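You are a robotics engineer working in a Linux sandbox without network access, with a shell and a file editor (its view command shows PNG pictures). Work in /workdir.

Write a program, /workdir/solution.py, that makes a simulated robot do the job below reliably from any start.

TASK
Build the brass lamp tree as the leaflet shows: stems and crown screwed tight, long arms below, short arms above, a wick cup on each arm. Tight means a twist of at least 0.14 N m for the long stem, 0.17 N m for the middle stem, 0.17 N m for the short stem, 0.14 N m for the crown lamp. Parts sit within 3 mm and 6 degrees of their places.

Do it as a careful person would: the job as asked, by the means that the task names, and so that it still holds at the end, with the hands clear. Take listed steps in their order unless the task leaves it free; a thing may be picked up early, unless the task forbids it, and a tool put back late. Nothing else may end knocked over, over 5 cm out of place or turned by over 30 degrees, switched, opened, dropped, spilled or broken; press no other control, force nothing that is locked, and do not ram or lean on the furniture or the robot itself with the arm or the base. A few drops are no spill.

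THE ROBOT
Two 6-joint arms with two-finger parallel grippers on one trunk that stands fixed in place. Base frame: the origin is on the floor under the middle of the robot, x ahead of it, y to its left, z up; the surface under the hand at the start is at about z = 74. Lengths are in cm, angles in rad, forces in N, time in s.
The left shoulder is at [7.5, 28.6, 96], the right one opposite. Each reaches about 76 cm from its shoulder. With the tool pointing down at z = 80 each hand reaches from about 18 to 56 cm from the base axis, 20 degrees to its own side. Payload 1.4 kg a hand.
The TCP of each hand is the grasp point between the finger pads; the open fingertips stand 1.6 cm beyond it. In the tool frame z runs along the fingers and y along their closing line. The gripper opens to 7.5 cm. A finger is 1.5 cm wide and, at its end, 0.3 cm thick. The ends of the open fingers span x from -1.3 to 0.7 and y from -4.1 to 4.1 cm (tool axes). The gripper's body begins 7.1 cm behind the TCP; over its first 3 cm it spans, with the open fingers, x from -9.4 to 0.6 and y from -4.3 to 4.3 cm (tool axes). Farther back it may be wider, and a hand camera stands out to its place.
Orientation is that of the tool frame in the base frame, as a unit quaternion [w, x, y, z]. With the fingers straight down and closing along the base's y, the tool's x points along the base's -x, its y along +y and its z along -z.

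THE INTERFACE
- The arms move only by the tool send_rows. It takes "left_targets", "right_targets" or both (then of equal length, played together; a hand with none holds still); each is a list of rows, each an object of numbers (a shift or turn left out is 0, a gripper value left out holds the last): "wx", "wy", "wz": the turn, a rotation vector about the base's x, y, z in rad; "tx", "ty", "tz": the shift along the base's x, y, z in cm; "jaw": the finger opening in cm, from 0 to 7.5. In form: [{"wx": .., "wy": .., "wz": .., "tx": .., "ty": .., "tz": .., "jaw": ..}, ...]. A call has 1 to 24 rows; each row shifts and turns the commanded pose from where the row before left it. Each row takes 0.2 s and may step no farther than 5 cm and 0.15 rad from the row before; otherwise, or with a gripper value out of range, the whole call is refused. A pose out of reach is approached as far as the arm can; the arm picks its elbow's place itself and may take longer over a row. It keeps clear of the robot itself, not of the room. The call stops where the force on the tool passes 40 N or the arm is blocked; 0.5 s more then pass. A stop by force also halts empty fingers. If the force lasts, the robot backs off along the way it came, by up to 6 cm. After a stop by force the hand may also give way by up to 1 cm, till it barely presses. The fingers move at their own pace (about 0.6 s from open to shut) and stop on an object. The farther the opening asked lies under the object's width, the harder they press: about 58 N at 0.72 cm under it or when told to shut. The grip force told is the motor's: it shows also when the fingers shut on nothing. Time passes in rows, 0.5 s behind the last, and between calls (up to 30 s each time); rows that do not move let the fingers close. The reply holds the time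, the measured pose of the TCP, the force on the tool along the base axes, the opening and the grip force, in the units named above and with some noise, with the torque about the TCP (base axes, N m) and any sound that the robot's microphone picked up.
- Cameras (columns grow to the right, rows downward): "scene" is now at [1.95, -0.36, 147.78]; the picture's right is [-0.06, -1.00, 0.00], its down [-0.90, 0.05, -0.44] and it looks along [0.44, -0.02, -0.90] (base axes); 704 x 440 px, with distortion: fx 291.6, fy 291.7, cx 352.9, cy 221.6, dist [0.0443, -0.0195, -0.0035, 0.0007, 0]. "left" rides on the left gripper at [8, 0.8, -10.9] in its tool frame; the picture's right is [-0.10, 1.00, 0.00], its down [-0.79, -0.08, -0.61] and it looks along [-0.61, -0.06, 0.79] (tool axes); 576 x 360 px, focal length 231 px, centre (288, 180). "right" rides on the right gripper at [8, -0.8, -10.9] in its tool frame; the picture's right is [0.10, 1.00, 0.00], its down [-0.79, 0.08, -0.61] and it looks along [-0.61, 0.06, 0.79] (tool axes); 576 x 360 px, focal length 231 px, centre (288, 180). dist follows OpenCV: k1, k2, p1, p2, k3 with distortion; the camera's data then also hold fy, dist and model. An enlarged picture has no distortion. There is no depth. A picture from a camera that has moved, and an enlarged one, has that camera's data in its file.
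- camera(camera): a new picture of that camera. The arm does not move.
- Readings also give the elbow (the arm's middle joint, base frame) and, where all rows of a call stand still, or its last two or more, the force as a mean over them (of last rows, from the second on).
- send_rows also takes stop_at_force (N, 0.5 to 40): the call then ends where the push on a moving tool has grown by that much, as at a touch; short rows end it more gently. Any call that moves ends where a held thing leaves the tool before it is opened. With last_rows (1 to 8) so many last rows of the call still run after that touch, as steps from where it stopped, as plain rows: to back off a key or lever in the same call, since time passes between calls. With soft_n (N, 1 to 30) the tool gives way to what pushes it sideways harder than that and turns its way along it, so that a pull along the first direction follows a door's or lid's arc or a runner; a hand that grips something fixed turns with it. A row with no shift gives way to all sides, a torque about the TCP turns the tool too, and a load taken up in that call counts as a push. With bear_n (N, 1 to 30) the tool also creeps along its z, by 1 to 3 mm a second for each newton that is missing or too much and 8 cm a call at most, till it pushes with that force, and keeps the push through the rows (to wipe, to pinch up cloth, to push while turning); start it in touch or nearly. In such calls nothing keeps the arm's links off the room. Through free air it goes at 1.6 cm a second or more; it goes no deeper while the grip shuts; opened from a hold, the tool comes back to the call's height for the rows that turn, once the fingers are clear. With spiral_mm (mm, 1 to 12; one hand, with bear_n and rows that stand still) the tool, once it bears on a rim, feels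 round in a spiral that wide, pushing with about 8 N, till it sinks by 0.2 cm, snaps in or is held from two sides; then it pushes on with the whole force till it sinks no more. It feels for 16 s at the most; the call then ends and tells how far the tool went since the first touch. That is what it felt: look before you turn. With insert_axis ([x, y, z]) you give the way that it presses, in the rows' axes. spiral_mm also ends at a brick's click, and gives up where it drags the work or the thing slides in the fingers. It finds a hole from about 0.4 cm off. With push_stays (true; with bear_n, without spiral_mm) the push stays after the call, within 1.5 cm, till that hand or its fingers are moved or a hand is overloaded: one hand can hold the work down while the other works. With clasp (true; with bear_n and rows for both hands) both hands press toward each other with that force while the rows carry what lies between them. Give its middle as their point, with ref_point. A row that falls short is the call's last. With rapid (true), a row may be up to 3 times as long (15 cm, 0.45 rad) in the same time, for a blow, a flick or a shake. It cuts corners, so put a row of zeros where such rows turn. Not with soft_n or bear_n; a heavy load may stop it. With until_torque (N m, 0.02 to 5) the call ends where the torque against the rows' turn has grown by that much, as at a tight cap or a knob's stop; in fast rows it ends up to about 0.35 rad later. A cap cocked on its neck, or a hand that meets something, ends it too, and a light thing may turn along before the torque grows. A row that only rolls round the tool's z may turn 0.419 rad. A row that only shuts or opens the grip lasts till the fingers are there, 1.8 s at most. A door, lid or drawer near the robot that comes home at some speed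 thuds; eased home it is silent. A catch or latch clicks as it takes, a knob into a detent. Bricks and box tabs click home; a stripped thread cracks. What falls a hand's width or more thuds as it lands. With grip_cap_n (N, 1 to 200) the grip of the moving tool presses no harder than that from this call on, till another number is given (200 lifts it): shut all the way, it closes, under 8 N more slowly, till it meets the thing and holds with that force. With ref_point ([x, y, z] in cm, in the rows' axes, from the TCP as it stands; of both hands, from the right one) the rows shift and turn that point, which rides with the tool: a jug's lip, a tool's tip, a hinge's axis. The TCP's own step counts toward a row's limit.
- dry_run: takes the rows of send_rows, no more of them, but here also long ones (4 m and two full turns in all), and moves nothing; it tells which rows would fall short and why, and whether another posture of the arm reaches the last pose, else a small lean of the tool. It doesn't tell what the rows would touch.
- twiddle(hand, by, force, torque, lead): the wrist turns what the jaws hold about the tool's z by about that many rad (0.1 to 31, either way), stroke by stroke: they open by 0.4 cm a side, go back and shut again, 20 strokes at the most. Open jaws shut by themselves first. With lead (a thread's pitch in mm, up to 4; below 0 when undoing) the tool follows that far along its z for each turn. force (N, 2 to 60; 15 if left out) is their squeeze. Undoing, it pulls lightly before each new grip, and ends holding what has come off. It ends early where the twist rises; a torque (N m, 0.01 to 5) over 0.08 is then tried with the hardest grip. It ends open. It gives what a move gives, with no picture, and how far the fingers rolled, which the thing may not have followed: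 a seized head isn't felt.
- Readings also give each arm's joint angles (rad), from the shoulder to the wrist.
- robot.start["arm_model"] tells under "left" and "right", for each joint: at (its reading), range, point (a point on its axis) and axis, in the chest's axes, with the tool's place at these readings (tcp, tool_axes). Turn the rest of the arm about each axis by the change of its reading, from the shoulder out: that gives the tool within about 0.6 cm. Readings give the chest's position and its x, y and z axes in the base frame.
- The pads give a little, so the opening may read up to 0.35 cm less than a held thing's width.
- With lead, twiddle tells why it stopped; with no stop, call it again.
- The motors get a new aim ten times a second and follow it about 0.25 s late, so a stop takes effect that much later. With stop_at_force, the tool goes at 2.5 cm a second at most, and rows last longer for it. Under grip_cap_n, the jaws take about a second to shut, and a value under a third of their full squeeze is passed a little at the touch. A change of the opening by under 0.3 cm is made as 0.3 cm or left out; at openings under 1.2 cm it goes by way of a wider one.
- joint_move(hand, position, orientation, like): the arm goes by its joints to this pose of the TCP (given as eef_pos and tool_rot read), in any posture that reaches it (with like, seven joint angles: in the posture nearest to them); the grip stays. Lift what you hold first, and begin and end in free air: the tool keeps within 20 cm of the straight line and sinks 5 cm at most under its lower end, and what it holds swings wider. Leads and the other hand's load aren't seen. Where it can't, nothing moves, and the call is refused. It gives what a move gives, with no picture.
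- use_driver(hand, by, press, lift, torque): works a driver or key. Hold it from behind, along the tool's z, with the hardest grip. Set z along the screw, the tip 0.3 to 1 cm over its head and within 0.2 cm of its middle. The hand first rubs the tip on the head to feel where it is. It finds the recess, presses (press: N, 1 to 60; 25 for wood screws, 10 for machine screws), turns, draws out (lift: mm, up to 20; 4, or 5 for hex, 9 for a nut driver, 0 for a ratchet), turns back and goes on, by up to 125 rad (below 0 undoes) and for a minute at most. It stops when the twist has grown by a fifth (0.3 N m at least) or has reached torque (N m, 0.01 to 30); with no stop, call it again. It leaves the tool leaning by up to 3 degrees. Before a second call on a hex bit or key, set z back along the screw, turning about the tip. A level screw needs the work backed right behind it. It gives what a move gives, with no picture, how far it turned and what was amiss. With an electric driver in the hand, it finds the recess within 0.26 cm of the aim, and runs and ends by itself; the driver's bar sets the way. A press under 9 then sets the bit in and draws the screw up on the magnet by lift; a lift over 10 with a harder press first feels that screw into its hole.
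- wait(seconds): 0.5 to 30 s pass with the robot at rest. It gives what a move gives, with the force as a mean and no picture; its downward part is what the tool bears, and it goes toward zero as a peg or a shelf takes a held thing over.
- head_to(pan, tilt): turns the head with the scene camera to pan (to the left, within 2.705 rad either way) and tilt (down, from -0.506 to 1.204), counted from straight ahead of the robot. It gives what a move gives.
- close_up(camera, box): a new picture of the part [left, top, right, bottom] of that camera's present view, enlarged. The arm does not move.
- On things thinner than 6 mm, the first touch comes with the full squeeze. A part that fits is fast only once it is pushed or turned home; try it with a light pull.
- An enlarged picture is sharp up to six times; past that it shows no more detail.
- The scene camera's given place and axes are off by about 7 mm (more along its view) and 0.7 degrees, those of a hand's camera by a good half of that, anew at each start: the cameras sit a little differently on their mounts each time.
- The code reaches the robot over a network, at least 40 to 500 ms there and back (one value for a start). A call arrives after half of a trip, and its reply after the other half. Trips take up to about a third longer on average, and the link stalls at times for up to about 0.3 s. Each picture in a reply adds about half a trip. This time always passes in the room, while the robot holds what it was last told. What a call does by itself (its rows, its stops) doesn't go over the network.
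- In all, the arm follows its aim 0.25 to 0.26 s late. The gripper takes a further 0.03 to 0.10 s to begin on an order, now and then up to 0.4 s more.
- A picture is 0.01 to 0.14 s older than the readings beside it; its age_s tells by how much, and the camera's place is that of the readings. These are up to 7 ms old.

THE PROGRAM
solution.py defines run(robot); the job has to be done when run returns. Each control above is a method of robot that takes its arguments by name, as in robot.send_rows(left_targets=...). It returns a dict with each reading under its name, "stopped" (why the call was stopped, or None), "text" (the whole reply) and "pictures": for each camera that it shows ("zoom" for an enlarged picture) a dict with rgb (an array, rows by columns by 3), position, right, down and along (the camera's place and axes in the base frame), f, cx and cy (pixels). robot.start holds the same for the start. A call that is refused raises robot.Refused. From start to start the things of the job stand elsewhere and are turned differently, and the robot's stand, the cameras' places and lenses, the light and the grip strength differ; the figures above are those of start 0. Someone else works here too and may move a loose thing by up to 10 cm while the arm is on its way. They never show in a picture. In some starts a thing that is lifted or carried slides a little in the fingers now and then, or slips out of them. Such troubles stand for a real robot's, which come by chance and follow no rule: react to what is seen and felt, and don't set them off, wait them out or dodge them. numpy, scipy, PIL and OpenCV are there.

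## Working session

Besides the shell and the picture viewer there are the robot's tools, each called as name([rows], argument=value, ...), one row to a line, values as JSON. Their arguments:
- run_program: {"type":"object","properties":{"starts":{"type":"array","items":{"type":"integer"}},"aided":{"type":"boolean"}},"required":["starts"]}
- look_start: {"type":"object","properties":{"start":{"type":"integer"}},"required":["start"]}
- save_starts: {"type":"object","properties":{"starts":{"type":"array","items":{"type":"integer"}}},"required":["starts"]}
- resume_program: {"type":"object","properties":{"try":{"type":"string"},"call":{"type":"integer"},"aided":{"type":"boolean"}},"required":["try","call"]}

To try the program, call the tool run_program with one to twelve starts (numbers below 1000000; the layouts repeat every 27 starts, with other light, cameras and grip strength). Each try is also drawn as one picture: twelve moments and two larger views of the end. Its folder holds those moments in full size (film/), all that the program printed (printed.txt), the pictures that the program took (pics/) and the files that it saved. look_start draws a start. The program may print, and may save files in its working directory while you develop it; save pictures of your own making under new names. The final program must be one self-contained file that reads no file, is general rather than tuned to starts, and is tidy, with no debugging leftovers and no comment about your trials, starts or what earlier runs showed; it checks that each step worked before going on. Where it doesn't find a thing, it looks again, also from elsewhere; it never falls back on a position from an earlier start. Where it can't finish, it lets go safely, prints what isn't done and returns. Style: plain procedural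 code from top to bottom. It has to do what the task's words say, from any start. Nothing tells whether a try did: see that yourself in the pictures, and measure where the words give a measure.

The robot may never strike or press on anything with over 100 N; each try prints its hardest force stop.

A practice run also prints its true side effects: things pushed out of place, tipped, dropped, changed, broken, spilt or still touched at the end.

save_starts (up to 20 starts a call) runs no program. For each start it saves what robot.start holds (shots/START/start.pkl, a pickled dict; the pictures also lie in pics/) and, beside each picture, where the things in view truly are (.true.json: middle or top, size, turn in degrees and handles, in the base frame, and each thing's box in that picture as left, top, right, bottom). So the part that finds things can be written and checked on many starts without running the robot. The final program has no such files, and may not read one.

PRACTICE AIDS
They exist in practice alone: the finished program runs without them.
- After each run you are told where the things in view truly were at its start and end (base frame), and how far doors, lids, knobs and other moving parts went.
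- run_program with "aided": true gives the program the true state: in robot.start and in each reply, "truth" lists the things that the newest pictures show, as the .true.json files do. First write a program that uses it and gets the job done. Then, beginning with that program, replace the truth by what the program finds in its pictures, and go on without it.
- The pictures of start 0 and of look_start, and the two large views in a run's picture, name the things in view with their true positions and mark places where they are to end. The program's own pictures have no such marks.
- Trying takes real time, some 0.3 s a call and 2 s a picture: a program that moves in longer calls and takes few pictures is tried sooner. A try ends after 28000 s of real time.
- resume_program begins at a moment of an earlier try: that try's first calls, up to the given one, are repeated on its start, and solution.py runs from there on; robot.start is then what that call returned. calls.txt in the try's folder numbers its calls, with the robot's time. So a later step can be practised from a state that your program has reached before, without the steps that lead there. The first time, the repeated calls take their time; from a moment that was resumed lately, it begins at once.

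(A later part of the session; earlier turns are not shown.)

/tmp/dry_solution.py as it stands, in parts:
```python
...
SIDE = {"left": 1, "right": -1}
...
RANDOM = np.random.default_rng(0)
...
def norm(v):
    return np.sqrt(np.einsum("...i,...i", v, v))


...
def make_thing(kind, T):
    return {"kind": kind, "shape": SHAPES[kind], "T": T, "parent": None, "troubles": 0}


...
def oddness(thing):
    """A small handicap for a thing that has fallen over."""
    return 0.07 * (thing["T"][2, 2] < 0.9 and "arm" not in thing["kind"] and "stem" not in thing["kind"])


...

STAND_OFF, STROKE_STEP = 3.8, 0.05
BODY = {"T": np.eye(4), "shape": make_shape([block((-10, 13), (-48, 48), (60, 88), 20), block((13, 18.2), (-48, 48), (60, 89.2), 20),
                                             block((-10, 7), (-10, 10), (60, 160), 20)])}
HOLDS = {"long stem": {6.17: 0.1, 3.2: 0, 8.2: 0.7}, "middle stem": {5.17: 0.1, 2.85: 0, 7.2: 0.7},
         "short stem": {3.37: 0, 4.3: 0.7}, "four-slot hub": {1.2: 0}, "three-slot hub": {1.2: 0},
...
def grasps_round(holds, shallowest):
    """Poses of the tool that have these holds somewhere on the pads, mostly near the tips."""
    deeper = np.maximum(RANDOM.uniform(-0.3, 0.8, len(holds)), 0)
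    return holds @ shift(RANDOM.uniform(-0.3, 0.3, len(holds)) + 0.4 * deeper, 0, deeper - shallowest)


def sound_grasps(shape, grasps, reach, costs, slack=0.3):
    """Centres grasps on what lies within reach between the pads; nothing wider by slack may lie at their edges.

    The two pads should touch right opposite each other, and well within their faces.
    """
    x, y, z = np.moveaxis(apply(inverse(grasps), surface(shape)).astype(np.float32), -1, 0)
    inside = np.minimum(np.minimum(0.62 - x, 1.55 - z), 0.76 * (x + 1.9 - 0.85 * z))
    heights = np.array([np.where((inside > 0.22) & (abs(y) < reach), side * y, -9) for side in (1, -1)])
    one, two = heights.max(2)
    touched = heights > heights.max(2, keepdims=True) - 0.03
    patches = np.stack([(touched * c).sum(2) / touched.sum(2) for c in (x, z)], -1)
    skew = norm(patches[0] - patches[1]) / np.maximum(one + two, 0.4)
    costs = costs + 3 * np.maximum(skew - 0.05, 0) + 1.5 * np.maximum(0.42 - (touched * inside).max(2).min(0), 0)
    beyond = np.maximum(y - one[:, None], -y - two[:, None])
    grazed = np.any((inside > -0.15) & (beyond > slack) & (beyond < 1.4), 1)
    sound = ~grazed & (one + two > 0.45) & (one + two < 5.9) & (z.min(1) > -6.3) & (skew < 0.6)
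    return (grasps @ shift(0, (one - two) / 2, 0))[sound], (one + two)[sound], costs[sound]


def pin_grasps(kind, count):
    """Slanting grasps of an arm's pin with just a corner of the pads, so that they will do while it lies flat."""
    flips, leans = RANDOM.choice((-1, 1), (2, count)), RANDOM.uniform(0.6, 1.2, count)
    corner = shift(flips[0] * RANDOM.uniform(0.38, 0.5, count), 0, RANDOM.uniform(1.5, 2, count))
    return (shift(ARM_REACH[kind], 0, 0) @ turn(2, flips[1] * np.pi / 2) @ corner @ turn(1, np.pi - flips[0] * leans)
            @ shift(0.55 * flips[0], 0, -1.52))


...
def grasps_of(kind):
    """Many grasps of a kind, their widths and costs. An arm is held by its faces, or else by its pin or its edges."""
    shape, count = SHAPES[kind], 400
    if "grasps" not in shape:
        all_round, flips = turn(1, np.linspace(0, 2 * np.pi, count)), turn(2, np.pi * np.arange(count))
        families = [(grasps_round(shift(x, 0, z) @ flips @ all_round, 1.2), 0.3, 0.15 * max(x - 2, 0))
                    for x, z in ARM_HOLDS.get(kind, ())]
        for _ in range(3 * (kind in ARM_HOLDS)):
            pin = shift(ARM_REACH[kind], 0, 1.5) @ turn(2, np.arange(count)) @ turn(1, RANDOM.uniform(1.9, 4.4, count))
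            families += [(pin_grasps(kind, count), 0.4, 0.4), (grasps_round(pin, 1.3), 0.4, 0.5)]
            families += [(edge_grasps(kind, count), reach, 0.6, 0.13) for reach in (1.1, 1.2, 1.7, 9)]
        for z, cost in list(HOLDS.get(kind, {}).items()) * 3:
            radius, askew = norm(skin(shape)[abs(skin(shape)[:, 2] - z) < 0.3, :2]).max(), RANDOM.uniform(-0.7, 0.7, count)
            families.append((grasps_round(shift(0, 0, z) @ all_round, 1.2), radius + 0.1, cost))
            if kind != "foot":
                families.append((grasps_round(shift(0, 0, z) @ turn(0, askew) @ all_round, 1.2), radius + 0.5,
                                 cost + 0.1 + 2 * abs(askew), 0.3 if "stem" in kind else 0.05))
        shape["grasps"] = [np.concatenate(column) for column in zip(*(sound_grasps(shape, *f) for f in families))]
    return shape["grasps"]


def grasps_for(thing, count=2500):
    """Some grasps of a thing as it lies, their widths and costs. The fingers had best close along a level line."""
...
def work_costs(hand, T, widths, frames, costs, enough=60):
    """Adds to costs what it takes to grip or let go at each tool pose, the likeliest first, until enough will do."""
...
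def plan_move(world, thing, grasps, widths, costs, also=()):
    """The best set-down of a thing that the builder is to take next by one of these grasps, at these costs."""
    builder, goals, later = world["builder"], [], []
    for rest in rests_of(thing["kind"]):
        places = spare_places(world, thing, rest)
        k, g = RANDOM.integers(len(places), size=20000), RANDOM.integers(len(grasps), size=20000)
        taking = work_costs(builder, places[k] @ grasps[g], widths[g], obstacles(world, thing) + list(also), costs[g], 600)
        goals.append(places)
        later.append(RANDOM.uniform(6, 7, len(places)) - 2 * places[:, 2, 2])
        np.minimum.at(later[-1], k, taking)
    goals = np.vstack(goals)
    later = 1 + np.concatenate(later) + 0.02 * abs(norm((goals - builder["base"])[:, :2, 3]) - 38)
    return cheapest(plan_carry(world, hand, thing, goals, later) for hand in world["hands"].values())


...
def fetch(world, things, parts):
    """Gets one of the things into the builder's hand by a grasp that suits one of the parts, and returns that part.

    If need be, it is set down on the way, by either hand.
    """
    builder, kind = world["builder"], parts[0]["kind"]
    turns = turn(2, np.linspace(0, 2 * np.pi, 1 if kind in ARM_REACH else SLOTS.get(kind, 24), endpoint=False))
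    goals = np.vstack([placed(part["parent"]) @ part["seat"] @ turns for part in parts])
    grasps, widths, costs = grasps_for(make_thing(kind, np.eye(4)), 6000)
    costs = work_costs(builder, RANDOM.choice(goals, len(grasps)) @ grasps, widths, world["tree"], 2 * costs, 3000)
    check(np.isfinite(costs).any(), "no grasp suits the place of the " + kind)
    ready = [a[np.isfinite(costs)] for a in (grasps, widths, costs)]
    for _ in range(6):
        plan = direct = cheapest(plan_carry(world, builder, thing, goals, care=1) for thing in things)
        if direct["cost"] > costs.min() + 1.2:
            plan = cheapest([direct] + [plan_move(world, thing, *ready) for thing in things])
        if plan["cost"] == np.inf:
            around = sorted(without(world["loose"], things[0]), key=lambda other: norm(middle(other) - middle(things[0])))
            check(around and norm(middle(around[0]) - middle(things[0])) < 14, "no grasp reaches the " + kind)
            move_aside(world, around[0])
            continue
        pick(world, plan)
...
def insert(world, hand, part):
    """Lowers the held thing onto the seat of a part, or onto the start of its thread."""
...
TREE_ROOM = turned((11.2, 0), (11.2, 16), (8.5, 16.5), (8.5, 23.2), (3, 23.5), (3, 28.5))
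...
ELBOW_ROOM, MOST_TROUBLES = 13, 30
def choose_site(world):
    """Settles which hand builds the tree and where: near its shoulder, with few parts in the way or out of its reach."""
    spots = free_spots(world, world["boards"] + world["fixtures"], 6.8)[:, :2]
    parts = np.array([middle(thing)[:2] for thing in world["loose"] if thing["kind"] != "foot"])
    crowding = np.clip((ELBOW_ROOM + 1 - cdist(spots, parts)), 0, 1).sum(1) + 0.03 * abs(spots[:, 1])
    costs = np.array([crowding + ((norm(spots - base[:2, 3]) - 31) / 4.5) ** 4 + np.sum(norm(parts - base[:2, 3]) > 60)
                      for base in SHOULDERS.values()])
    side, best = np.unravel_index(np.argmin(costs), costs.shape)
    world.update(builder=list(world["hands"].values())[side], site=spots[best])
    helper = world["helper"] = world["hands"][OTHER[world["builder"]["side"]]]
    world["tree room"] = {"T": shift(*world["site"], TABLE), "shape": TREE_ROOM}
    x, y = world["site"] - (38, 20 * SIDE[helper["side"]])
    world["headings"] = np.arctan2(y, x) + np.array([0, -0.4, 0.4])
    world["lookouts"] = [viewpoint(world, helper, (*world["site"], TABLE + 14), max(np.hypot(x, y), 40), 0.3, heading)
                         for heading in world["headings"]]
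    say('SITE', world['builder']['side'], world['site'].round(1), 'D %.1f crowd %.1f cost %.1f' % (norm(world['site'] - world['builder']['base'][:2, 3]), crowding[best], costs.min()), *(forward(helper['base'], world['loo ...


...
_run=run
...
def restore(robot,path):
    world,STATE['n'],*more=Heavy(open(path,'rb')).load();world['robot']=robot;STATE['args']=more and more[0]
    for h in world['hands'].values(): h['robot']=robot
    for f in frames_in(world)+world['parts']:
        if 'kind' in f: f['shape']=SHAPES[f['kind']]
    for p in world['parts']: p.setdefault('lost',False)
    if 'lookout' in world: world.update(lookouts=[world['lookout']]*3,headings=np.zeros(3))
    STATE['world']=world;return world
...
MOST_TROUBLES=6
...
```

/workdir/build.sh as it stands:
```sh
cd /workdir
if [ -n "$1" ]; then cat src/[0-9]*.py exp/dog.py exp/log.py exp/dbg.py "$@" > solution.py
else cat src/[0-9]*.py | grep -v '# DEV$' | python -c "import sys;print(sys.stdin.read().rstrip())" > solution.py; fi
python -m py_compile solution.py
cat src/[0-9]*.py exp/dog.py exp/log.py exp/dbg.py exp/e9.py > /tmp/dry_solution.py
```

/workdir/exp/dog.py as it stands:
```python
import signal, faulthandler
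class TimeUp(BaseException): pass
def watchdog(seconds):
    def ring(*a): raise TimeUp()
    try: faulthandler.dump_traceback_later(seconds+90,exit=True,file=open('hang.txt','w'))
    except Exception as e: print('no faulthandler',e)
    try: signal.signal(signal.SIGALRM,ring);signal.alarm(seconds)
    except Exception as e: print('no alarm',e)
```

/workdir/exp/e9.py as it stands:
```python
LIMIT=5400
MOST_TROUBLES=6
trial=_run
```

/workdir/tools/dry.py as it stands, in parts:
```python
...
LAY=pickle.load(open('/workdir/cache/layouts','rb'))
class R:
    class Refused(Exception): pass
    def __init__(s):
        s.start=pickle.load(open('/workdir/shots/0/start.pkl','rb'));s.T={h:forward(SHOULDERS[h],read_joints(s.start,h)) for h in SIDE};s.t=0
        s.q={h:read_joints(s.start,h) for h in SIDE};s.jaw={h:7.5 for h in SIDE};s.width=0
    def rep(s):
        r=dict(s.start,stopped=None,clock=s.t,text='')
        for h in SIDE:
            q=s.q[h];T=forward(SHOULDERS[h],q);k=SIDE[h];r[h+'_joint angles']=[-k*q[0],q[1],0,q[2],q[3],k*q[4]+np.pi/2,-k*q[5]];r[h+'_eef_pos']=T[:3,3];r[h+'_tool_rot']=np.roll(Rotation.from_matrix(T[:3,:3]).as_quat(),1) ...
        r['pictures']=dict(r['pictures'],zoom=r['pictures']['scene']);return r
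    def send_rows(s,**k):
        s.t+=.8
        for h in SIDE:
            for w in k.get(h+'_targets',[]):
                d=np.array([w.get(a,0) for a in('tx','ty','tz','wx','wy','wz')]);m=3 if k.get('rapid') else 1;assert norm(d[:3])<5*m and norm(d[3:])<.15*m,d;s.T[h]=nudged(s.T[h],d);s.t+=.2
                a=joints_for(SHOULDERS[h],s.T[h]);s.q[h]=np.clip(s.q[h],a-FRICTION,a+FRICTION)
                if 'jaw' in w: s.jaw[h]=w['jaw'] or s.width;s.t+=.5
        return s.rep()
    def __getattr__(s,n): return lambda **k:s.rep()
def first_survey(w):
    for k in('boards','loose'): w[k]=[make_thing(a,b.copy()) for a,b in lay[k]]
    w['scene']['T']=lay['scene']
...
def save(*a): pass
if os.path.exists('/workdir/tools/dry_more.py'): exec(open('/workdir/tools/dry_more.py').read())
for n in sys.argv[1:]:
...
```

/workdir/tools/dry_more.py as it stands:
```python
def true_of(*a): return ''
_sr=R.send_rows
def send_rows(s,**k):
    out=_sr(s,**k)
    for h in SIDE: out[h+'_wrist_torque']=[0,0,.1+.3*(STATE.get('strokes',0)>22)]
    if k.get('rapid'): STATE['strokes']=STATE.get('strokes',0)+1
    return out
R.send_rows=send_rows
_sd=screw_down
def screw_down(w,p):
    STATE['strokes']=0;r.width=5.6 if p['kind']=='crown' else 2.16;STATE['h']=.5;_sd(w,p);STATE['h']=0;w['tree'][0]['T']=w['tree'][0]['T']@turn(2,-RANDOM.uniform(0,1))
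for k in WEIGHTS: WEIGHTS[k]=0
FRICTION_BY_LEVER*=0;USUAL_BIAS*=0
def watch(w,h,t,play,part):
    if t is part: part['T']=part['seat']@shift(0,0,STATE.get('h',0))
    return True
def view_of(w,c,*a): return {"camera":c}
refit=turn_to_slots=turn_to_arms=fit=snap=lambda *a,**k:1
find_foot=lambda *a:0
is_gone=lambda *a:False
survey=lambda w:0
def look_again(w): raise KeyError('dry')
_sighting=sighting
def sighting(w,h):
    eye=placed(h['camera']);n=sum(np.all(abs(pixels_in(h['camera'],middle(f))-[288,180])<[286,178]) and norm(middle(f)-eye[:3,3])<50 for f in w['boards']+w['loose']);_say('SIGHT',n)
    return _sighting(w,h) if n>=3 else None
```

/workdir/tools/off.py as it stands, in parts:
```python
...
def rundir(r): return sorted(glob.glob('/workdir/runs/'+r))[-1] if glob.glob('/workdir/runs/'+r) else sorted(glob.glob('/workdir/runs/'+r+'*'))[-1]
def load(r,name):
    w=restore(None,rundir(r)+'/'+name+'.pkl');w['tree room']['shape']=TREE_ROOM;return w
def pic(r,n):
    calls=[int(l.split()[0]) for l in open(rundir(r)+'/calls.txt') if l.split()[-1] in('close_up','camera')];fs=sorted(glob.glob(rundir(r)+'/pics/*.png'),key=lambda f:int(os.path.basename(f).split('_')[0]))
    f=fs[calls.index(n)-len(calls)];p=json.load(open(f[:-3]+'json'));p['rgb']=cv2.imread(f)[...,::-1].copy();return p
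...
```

```bash
cd /workdir && cat > /tmp/p2.py <<'E'
import sys;sys.path.insert(0,'/workdir/tools');from ed import *
sub("def sound_grasps(shape, grasps, reach, costs, slack=0.3):","def sound_grasps(shape, grasps, reach, costs, slack=0.3, thinnest=0.45):")
sub("(one + two > 0.45)","(one + two > thinnest)")
sub('''cost + 0.1 + 2 * abs(askew), 0.3 if "stem" in kind else 0.05))''','''cost + 0.1 + abs(askew), 0.3 if "stem" in kind else 0.05, 1.6 * radius))''')
sub("0.4, 0.4), (grasps_round(pin, 1.3), 0.4, 0.5)]","0.4, 0.4), (grasps_round(pin, 1.3), 0.4, 0.9)]")
sub("world[\"tree\"], 2 * costs, 3000)","world[\"tree\"] + [BODY], (1 + CARE) * costs, 3000)")
sub("goals, care=1)","goals, care=CARE)")
sub("STAND_OFF, STROKE_STEP = 3.8, 0.05","STAND_OFF, STROKE_STEP, CARE = 3.8, 0.05, 3")
sub("6.17: 0.1,","6.17: 0.05,");sub("5.17: 0.1,","5.17: 0.05,")
sub("+ 0.03 * abs(spots[:, 1])","+ 0.03 * abs(spots[:, 1]) + np.maximum(31 - spots[:, 0], 0)")
E
python /tmp/p2.py; echo 'LIMIT=4800; MOST_TROUBLES=12; trial=_run' > exp/e9.py; bash build.sh exp/e9.py; (timeout 200 python tools/dry.py 20 | grep -E "PICK|SET|TROU|built|SITE|Error" | cut -c1-100 > /tmp/a.txt &  timeout 200 python tools/dry.py 7 | grep -E "PICK|SET|TROU|built|SITE|Error" | cut -c1-100 > /tmp/b.txt; wait); cat /tmp/a.txt /tmp/b.txt | grep -v cup
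```

```text
[28 55s] SITE right [ 31.1 -15.8] D 28.9 crowd 2.8 cost 4.9 [ 37.  17. 111.] [ 45.  19. 107.] [20. 2
[28 55s] PICK the long arm right [ 36.1 -16.   75.4] up 0.99 w 0.50 lean 8 cost 1.26
[35 69s] SET DOWN [43.9 -1.8 75.8] up 0.99
[48 94s] SET DOWN [ 39.8 -51.8  74. ] up 1.00
[54 106s] PICK the foot left [52.3  4.5 76.4] up 1.00 w 2.58 lean 26 cost 0.07
[62 123s] SET DOWN [ 31.1 -15.8  74. ] up 1.00
[69 140s] PICK the long stem right [33.9 18.8 75.4] up 0.02 w 2.16 lean 20 cost 1.42
[126 310s] PICK the four-slot hub right [26.5  4.2 74.9] up 1.00 w 5.40 lean 2 cost 0.00
[149 360s] PICK the middle stem left [33.1 37.4 75.2] up -0.07 w 2.36 lean 3 cost 1.85
[156 375s] SET DOWN [33.4 10.  75.3] up -0.03
[162 386s] PICK the middle stem right [30.3  7.4 75.1] up -0.04 w 2.36 lean 18 cost 0.30
[217 543s] PICK the three-slot hub right [24.1 16.8 74.9] up 1.00 w 5.00 lean 22 cost 0.07
[240 596s] PICK the short stem right [39.1  8.8 75.1] up 0.04 w 2.16 lean 26 cost 0.61
[295 752s] PICK the long arm right [ 40.  -41.8  75.4] up 0.99 w 0.50 lean 20 cost 0.03
[311 787s] PICK the long arm right [ 43.8 -10.1  75.5] up 1.00 w 0.50 lean 11 cost 0.09
[327 817s] PICK the long arm right [40.1 -1.1 75.4] up 0.99 w 0.50 lean 55 cost 0.43
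[350 868s] PICK the long arm right [ 56.1 -35.7  75.4] up 0.99 w 0.50 lean 2 cost 1.19
[358 884s] SET DOWN [34.7 -0.1 75.8] up 0.99
[366 901s] PICK the long arm right [31.8  2.3 75.4] up 0.99 w 0.50 lean 12 cost 0.04
[388 948s] PICK the short arm right [ 47.4 -34.5  75.3] up 0.02 w 2.95 lean 8 cost 8.55
[395 961s] SET DOWN [35.2  2.  74.3] up 0.00
[404 980s] PICK the short arm left [36.4 -0.1 74.6] up 0.00 w 2.93 lean 5 cost 8.07
[415 1006s] SET DOWN [41.1 -1.5 74.3] up 0.00
[421 1017s] PICK the short arm right [43.1 -0.1 74.6] up 0.00 w 3.02 lean 8 cost 8.22
[432 1040s] SET DOWN [ 32.1 -38.   74.3] up 0.00
[438 1053s] PICK the short arm right [ 34.5 -38.5  74.6] up 0.00 w 2.93 lean 5 cost 8.02
[445 1065s] SET DOWN [26.9  6.6 74.3] up 0.00
[452 1080s] PICK the short arm right [27.7  4.3 74.6] up -0.00 w 3.05 lean 6 cost 8.01
[459 1091s] SET DOWN [26.   1.5 74.3] up 0.00
[465 1102s] PICK the short arm right [28.4  0.9 74.6] up -0.00 w 3.05 lean 6 cost 7.98
[470 1110s] SET DOWN [36.6 -0.2 74.3] up 0.00
[476 1122s] TROUBLE the short arm does not come to hand
KeyError: 'dry'
KeyError('dry')
[28 55s] SITE right [ 39.8 -26.5] D 34.0 crowd 3.8 cost 10.0 [ 30.  17. 105.] [50. 20. 94.] [ 17.  1
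[35 69s] SET DOWN [ 39.7 -47.6  74. ] up 1.00
[48 92s] SET DOWN [ 47.  -44.2  74. ] up 1.00
[61 114s] SET DOWN [ 47.  -50.9  74.9] up 0.37
[67 129s] PICK the short arm right [ 70.  -31.8  75.2] up 0.96 w 0.59 lean 51 cost 2.95
[75 145s] SET DOWN [40.3 19.9 75.7] up 0.97
[82 160s] PICK the foot right [58.1 -5.6 76.4] up 1.00 w 2.58 lean 29 cost 0.24
[89 173s] SET DOWN [ 39.8 -26.5  74. ] up 1.00
[95 185s] PICK the long stem left [65.2  5.  75.3] up -0.10 w 2.78 lean 55 cost 5.74
[103 202s] SET DOWN [60.7  0.5 75.7] up -0.10
[109 215s] PICK the long stem right [60.  -4.  75.3] up -0.10 w 2.78 lean 49 cost 0.73
[167 387s] PICK the four-slot hub right [43.6 10.7 74.9] up 1.00 w 5.40 lean 26 cost 0.21
[188 431s] PICK the middle stem left [50.   5.  75.2] up -0.02 w 2.16 lean 39 cost 1.74
[195 445s] SET DOWN [39.3  8.1 74. ] up 1.00
[202 459s] PICK the middle stem right [39.3  8.1 78.1] up 1.00 w 2.36 lean 19 cost 0.03
[260 629s] PICK the three-slot hub left [56.5 22.6 74.9] up 1.00 w 5.00 lean 10 cost 1.36
[267 641s] SET DOWN [40.5  6.4 74. ] up 1.00
[273 652s] PICK the three-slot hub right [40.5  6.4 74.9] up 1.00 w 5.00 lean 10 cost 0.05
[298 710s] PICK the short stem right [ 53.4 -15.   75.1] up 0.04 w 2.16 lean 16 cost 0.52
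[348 858s] PICK the long arm right [46.8 -7.4 75.4] up 0.99 w 0.50 lean 36 cost 0.15
[364 892s] PICK the long arm right [ 58.4 -36.   76. ] up 1.00 w 0.50 lean 17 cost 1.53
[372 909s] SET DOWN [ 46.3 -12.1  75.8] up 0.99
[378 920s] PICK the long arm right [ 49.8 -13.6  75.4] up 0.99 w 0.50 lean 5 cost 0.44
[396 954s] PICK the long arm right [ 71.8 -46.1  75.5] up 0.99 w 0.50 lean 58 cost 1.61
[417 996s] PICK the long arm right [ 70.9 -10.6  75.5] up 0.99 w 0.55 lean 51 cost 2.54
[424 1009s] SET DOWN [ 49.  -11.1  75.8] up 0.99
[430 1020s] PICK the long arm right [47.7 -7.5 75.4] up 0.99 w 0.50 lean 6 cost 0.12
[449 1059s] PICK the short arm right [ 56.3 -47.1  74.6] up -0.02 w 0.92 lean 6 cost 4.44
[456 1073s] SET DOWN [ 44.9 -10.5  74.3] up 0.00
[462 1085s] PICK the short arm right [47.3 -9.8 74.6] up -0.00 w 0.59 lean 35 cost 2.40
[477 1113s] PICK the short arm right [38.2 18.9 75.2] up 0.97 w 0.50 lean 41 cost 0.29
[501 1168s] PICK the short arm right [ 35.3 -40.   75.2] up 0.97 w 0.50 lean 5 cost 1.39
[508 1181s] SET DOWN [ 49.4 -12.   75.7] up 0.97
[515 1197s] PICK the short arm right [ 50.9 -13.9  75.2] up 0.97 w 0.50 lean 3 cost 0.21
[533 1232s] PICK the crown left [74.7 23.7 76.8] up 1.00 w 5.60 lean 57 cost 1.89
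[540 1246s] SET DOWN [40.1  7.2 74.9] up 0.54
[546 1258s] PICK the crown right [41.6  5.5 76.4] up 0.54 w 5.60 lean 21 cost 0.08
The lamp tree is built.
```

```bash
cd /workdir && cat > /tmp/p2.py <<'E'
import sys;sys.path.insert(0,'/workdir/tools');from ed import *
sub('''    grasps, widths, costs = grasps_for(make_thing(kind, np.eye(4)), 6000)
    costs = work_costs(builder, RANDOM.choice(goals, len(grasps)) @ grasps, widths, world["tree"] + [BODY], (1 + CARE) * costs, 3000)''',
'''    grasps, widths, risks = grasps_for(make_thing(kind, np.eye(4)), 6000)
    costs = work_costs(builder, RANDOM.choice(goals, len(grasps)) @ grasps, widths, world["tree"] + [BODY], (1 + CARE) * risks, 3000)''')
sub('''    ready = [a[np.isfinite(costs)] for a in (grasps, widths, costs)]''','''    costs = np.minimum(costs, np.where(grasps[:, 2, 2] < -0.35, costs.min() + risks + 1.5, np.inf))
    ready = [a[np.isfinite(costs)] for a in (grasps, widths, costs)]''')
sub("(pin_grasps(kind, count), 0.4, 0.4)","(pin_grasps(kind, count), 0.4, 0.6)")
sub('''    later = 1 + np.concatenate(later) + 0.02 * abs(norm((goals - builder["base"])[:, :2, 3]) - 38)''','''    later = 1 + np.concatenate(later) + 0.02 * abs(norm((goals - builder["base"])[:, :2, 3]) - 38)
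    later += 30 * oddness(dict(thing, T=goals))''')
sub('''    return 0.07 * (thing["T"][2, 2] < 0.9 and "arm" not in thing["kind"] and "stem" not in thing["kind"])''','''    return 0.07 * (thing["T"][..., 2, 2] < 0.9) * ("arm" not in thing["kind"] and "stem" not in thing["kind"])''')
E
python /tmp/p2.py; bash build.sh exp/e9.py; (timeout 200 python tools/dry.py 20 | grep -E "PICK|SET|TROU|built|SITE|Error" | cut -c1-100 > /tmp/a.txt &  timeout 200 python tools/dry.py 7 | grep -E "PICK|SET|TROU|built|SITE|Error" | cut -c1-100 > /tmp/b.txt; wait); cat /tmp/a.txt /tmp/b.txt | grep -E "short arm|TROU|built|Err|crown|SET"
```

```text
[35 69s] SET DOWN [43.9 -1.8 75.8] up 0.99
[48 94s] SET DOWN [ 39.8 -51.8  74. ] up 1.00
[62 123s] SET DOWN [ 31.1 -15.8  74. ] up 1.00
[156 375s] SET DOWN [55.4  5.2 75.3] up -0.03
[359 885s] SET DOWN [32.7  4.9 75.8] up 0.99
[387 947s] PICK the short arm right [ 47.4 -34.5  75.3] up 0.02 w 2.96 lean 7 cost 4.72
[394 958s] SET DOWN [ 39.7 -39.6  74.3] up 0.00
[400 968s] PICK the short arm right [ 37.3 -39.5  74.6] up 0.00 w 0.59 lean 51 cost 2.85
[408 984s] SET DOWN [33.2 15.  75.7] up 0.97
[417 1005s] PICK the short arm right [31.7 13.1 75.2] up 0.97 w 0.50 lean 30 cost 0.24
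[437 1049s] PICK the short arm right [ 52.2 -46.1  75.2] up 0.96 w 0.50 lean 21 cost 0.52
[451 1079s] PICK the short arm right [ 58.2 -17.5  75.2] up 0.96 w 0.50 lean 30 cost 1.32
[458 1092s] SET DOWN [ 37.1 -43.6  75.7] up 0.97
[464 1105s] PICK the short arm right [ 36.9 -41.2  75.2] up 0.97 w 0.50 lean 8 cost 0.03
[481 1140s] PICK the crown left [68.1 27.5 76.8] up 1.00 w 5.60 lean 48 cost 1.51
[489 1156s] SET DOWN [38.3 -1.2 74. ] up 1.00
[495 1168s] PICK the crown right [38.4 -1.2 76.8] up 1.00 w 5.60 lean 24 cost 0.03
The lamp tree is built.
[35 69s] SET DOWN [ 39.7 -47.6  74. ] up 1.00
[48 92s] SET DOWN [ 47.  -44.2  74. ] up 1.00
[61 113s] SET DOWN [38.4 17.3 74. ] up 1.00
[67 125s] PICK the short arm right [ 70.  -31.8  75.2] up 0.96 w 0.59 lean 51 cost 3.32
[74 139s] SET DOWN [47.7 20.8 75.7] up 0.97
[87 165s] SET DOWN [ 39.8 -26.5  74. ] up 1.00
[101 193s] SET DOWN [55.8  0.5 75.7] up -0.10
[253 611s] SET DOWN [37.9  5.8 74. ] up 1.00
[358 880s] SET DOWN [ 48.9 -16.1  75.8] up 0.99
[410 988s] SET DOWN [ 49.7 -10.3  75.8] up 0.99
[434 1037s] PICK the short arm right [ 56.3 -47.1  74.6] up -0.02 w 0.92 lean 6 cost 4.86
[441 1050s] SET DOWN [41.1  1.4 74.3] up 0.00
[450 1071s] PICK the short arm right [43.2  2.7 74.6] up -0.00 w 0.59 lean 50 cost 3.39
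[457 1083s] SET DOWN [50.8 -3.3 75.7] up 0.97
[464 1099s] PICK the short arm right [48.7 -4.3 75.2] up 0.97 w 0.50 lean 30 cost 0.25
[482 1136s] PICK the short arm right [ 35.3 -40.   75.2] up 0.97 w 0.50 lean 19 cost 0.65
[499 1171s] PICK the short arm left [45.5 20.2 75.2] up 0.97 w 0.50 lean 1 cost 1.37
[507 1187s] SET DOWN [37.3  3.1 75.7] up 0.97
[513 1201s] PICK the short arm right [38.9  4.9 75.2] up 0.97 w 0.50 lean 8 cost 0.10
[538 1256s] PICK the crown left [74.7 23.7 76.8] up 1.00 w 5.60 lean 58 cost 1.80
[545 1270s] SET DOWN [ 49.1 -10.4  74. ] up 1.00
[551 1282s] PICK the crown right [ 49.2 -10.3  76.8] up 1.00 w 5.60 lean 36 cost 0.08
The lamp tree is built.
```

```bash
cd /workdir && cat > tools/smoke.py <<'E'
# crash test: recovery code on recorded (mismatched) pictures. usage: smoke.py run tNNN
s=open('/workdir/tools/dry.py').read();exec(open('/workdir/tools/off.py').read());exec(s[s.index('class R:'):s.index('def first_survey')])
name,t=sys.argv[1:3];r=R();w=restore(r,rundir(name)+'/'+t+'.pkl');w['tree room']['shape']=TREE_ROOM
for h in SIDE: r.q[h]=w['hands'][h]['q']-w['hands'][h]['offset'];r.T[h]=w['hands'][h]['aim'];r.jaw[h]=w['hands'][h]['jaw']
todo=[int(l.split()[0]) for l in open(rundir(name)+'/calls.txt') if l.split()[-1]=='close_up' and int(l.split()[0])>STATE['n']]
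def close_up(**k): return dict(pictures=dict(zoom=pic(name,todo.pop(0))))
r.close_up=close_up;r.width=.5;save=snap=lambda *a:0;MOST_TROUBLES=3;_run(r)
E
ls runs/028_start27/t*.pkl runs/028_start29/t*.pkl; (timeout 100 python tools/smoke.py 028_start27 $(basename $(ls runs/028_start27/t5*.pkl|head -1) .pkl) > /tmp/a.txt 2>&1 & timeout 100 python tools/smoke.py 028_start29 $(basename $(ls runs/028_start29/t5*.pkl|head -1) .pkl) > /tmp/b.txt 2>&1; wait); tail -n 22 /tmp/a.txt /tmp/b.txt | cut -c1-160
```

```text
runs/028_start27/t1032.pkl
runs/028_start27/t1087.pkl
runs/028_start27/t534.pkl
runs/028_start27/t639.pkl
runs/028_start27/t860.pkl
runs/028_start27/t977.pkl
runs/028_start29/t541.pkl
runs/028_start29/t593.pkl
runs/028_start29/t765.pkl
runs/028_start29/t782.pkl
runs/028_start29/t837.pkl
runs/028_start29/t924.pkl
==> /tmp/a.txt <==
[534 0s]   gone? rack [ 57. -30.  76.] [0.14] [794.]
[534 0s]   gone? cup [ 51. -11.  75.] [0.25] [303.]
[534 0s]   gone? cup [ 43. -37.  75.] [0.1] [310.]
[534 0s] SURVEY ['long arm', 'short arm', 'crown', 'cup'] [] [[ 91.  13.  75.]
 [ 66.  11.  75.]
 [ 59.  35.  75.]
 [122.  21.  75.]
 [103.   1.  75.]
 [119.   7.  75.]
 [ 28.  34.  75.]]
[534 0s]   restate 0 [0. 0. 0. 0. 0. 0.]
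[534 0s]   refit cam left 0.13 [0. 0. 0.] [-0.  0.  0.]
[534 0s]   restate 0 [0. 0. 0. 0. 0. 0.]
[534 0s]   refit cam left 0.00 [0. 0. 0.] [ 0. -0.  0.]
[534 0s]   restate 0 [0. 0. 0. 0. 0. 0.]
[534 0s]   refit cam left 0.27 [0. 0. 0.] [-0.  0. -0.]
[534 0s]   restate 0 [0. 0. 0. 0. 0. 0.]
[534 0s]   refit cam left 0.11 [0. 0. 0.] [-0.  0. -0.]
Trouble: no long arm is to be seen
[534 0s] TROUBLE no long arm is to be seen
[534 0s]   restate 0 [0. 0. 0. 0. 0. 0.]
Not done: long arm, long arm, long arm, long arm, short arm, short arm, short arm, crown, cup, cup, cup, cup, cup, cup, cup

==> /tmp/b.txt <==
 [143.  20.  75.]]
[541 0s]   restate 0 [0. 0. 0. 0. 0. 0.]
[541 0s]   refit cam left 0.00 [0. 0. 0.] [-0. -0.  0.]
[541 0s]   closer crown [52.3 42.2 76.8] 0.81 [0.21 0.77] [148. 337.] low 73.98
[541 0s]   restate 0 [0. 0. 0. 0. 0. 0.]
[541 0s]   refit cam left 0.07 [0. 0. 0.] [-0. -0.  0.]
[541 0s]   closer short arm [51.  31.3 74.3] 0.53 [0.29 0.39] [ 76. 128.] low 73.38
[541 0s]   restate 0 [0. 0. 0. 0. 0. 0.]
[541 0s]   refit cam left 0.00 [0. 0. 0.] [-0. -0. -0.]
[541 0s]   restate 0 [0. 0. 0. 0. 0. 0.]
[541 0s]   refit cam left 0.00 [0. 0. 0.] [ 0. -0. -0.]
[541 0s]   restate 0 [0. 0. 0. 0. 0. 0.]
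[541 0s]   refit cam left 0.00 [0. 0. 0.] [-0.  0.  0.]
[541 0s]   closer short arm [50.5 29.8 74.5] 0.64 [0.3 0.2] [273.  99.] low 73.85
[541 0s]   restate 0 [0. 0. 0. 0. 0. 0.]
[541 0s]   refit cam left 0.00 [0. 0. 0.] [-0.  0.  0.]
[541 0s]   restate 0 [0. 0. 0. 0. 0. 0.]
[541 0s]   refit cam left 0.00 [0. 0. 0.] [ 0.  0. -0.]
Trouble: no long arm is to be seen
[541 0s] TROUBLE no long arm is to be seen
[541 0s]   restate 0 [0. 0. 0. 0. 0. 0.]
Not done: long arm, long arm, long arm, long arm, short arm, short arm, short arm, crown, cup, cup, cup, cup, cup, cup, cup
```

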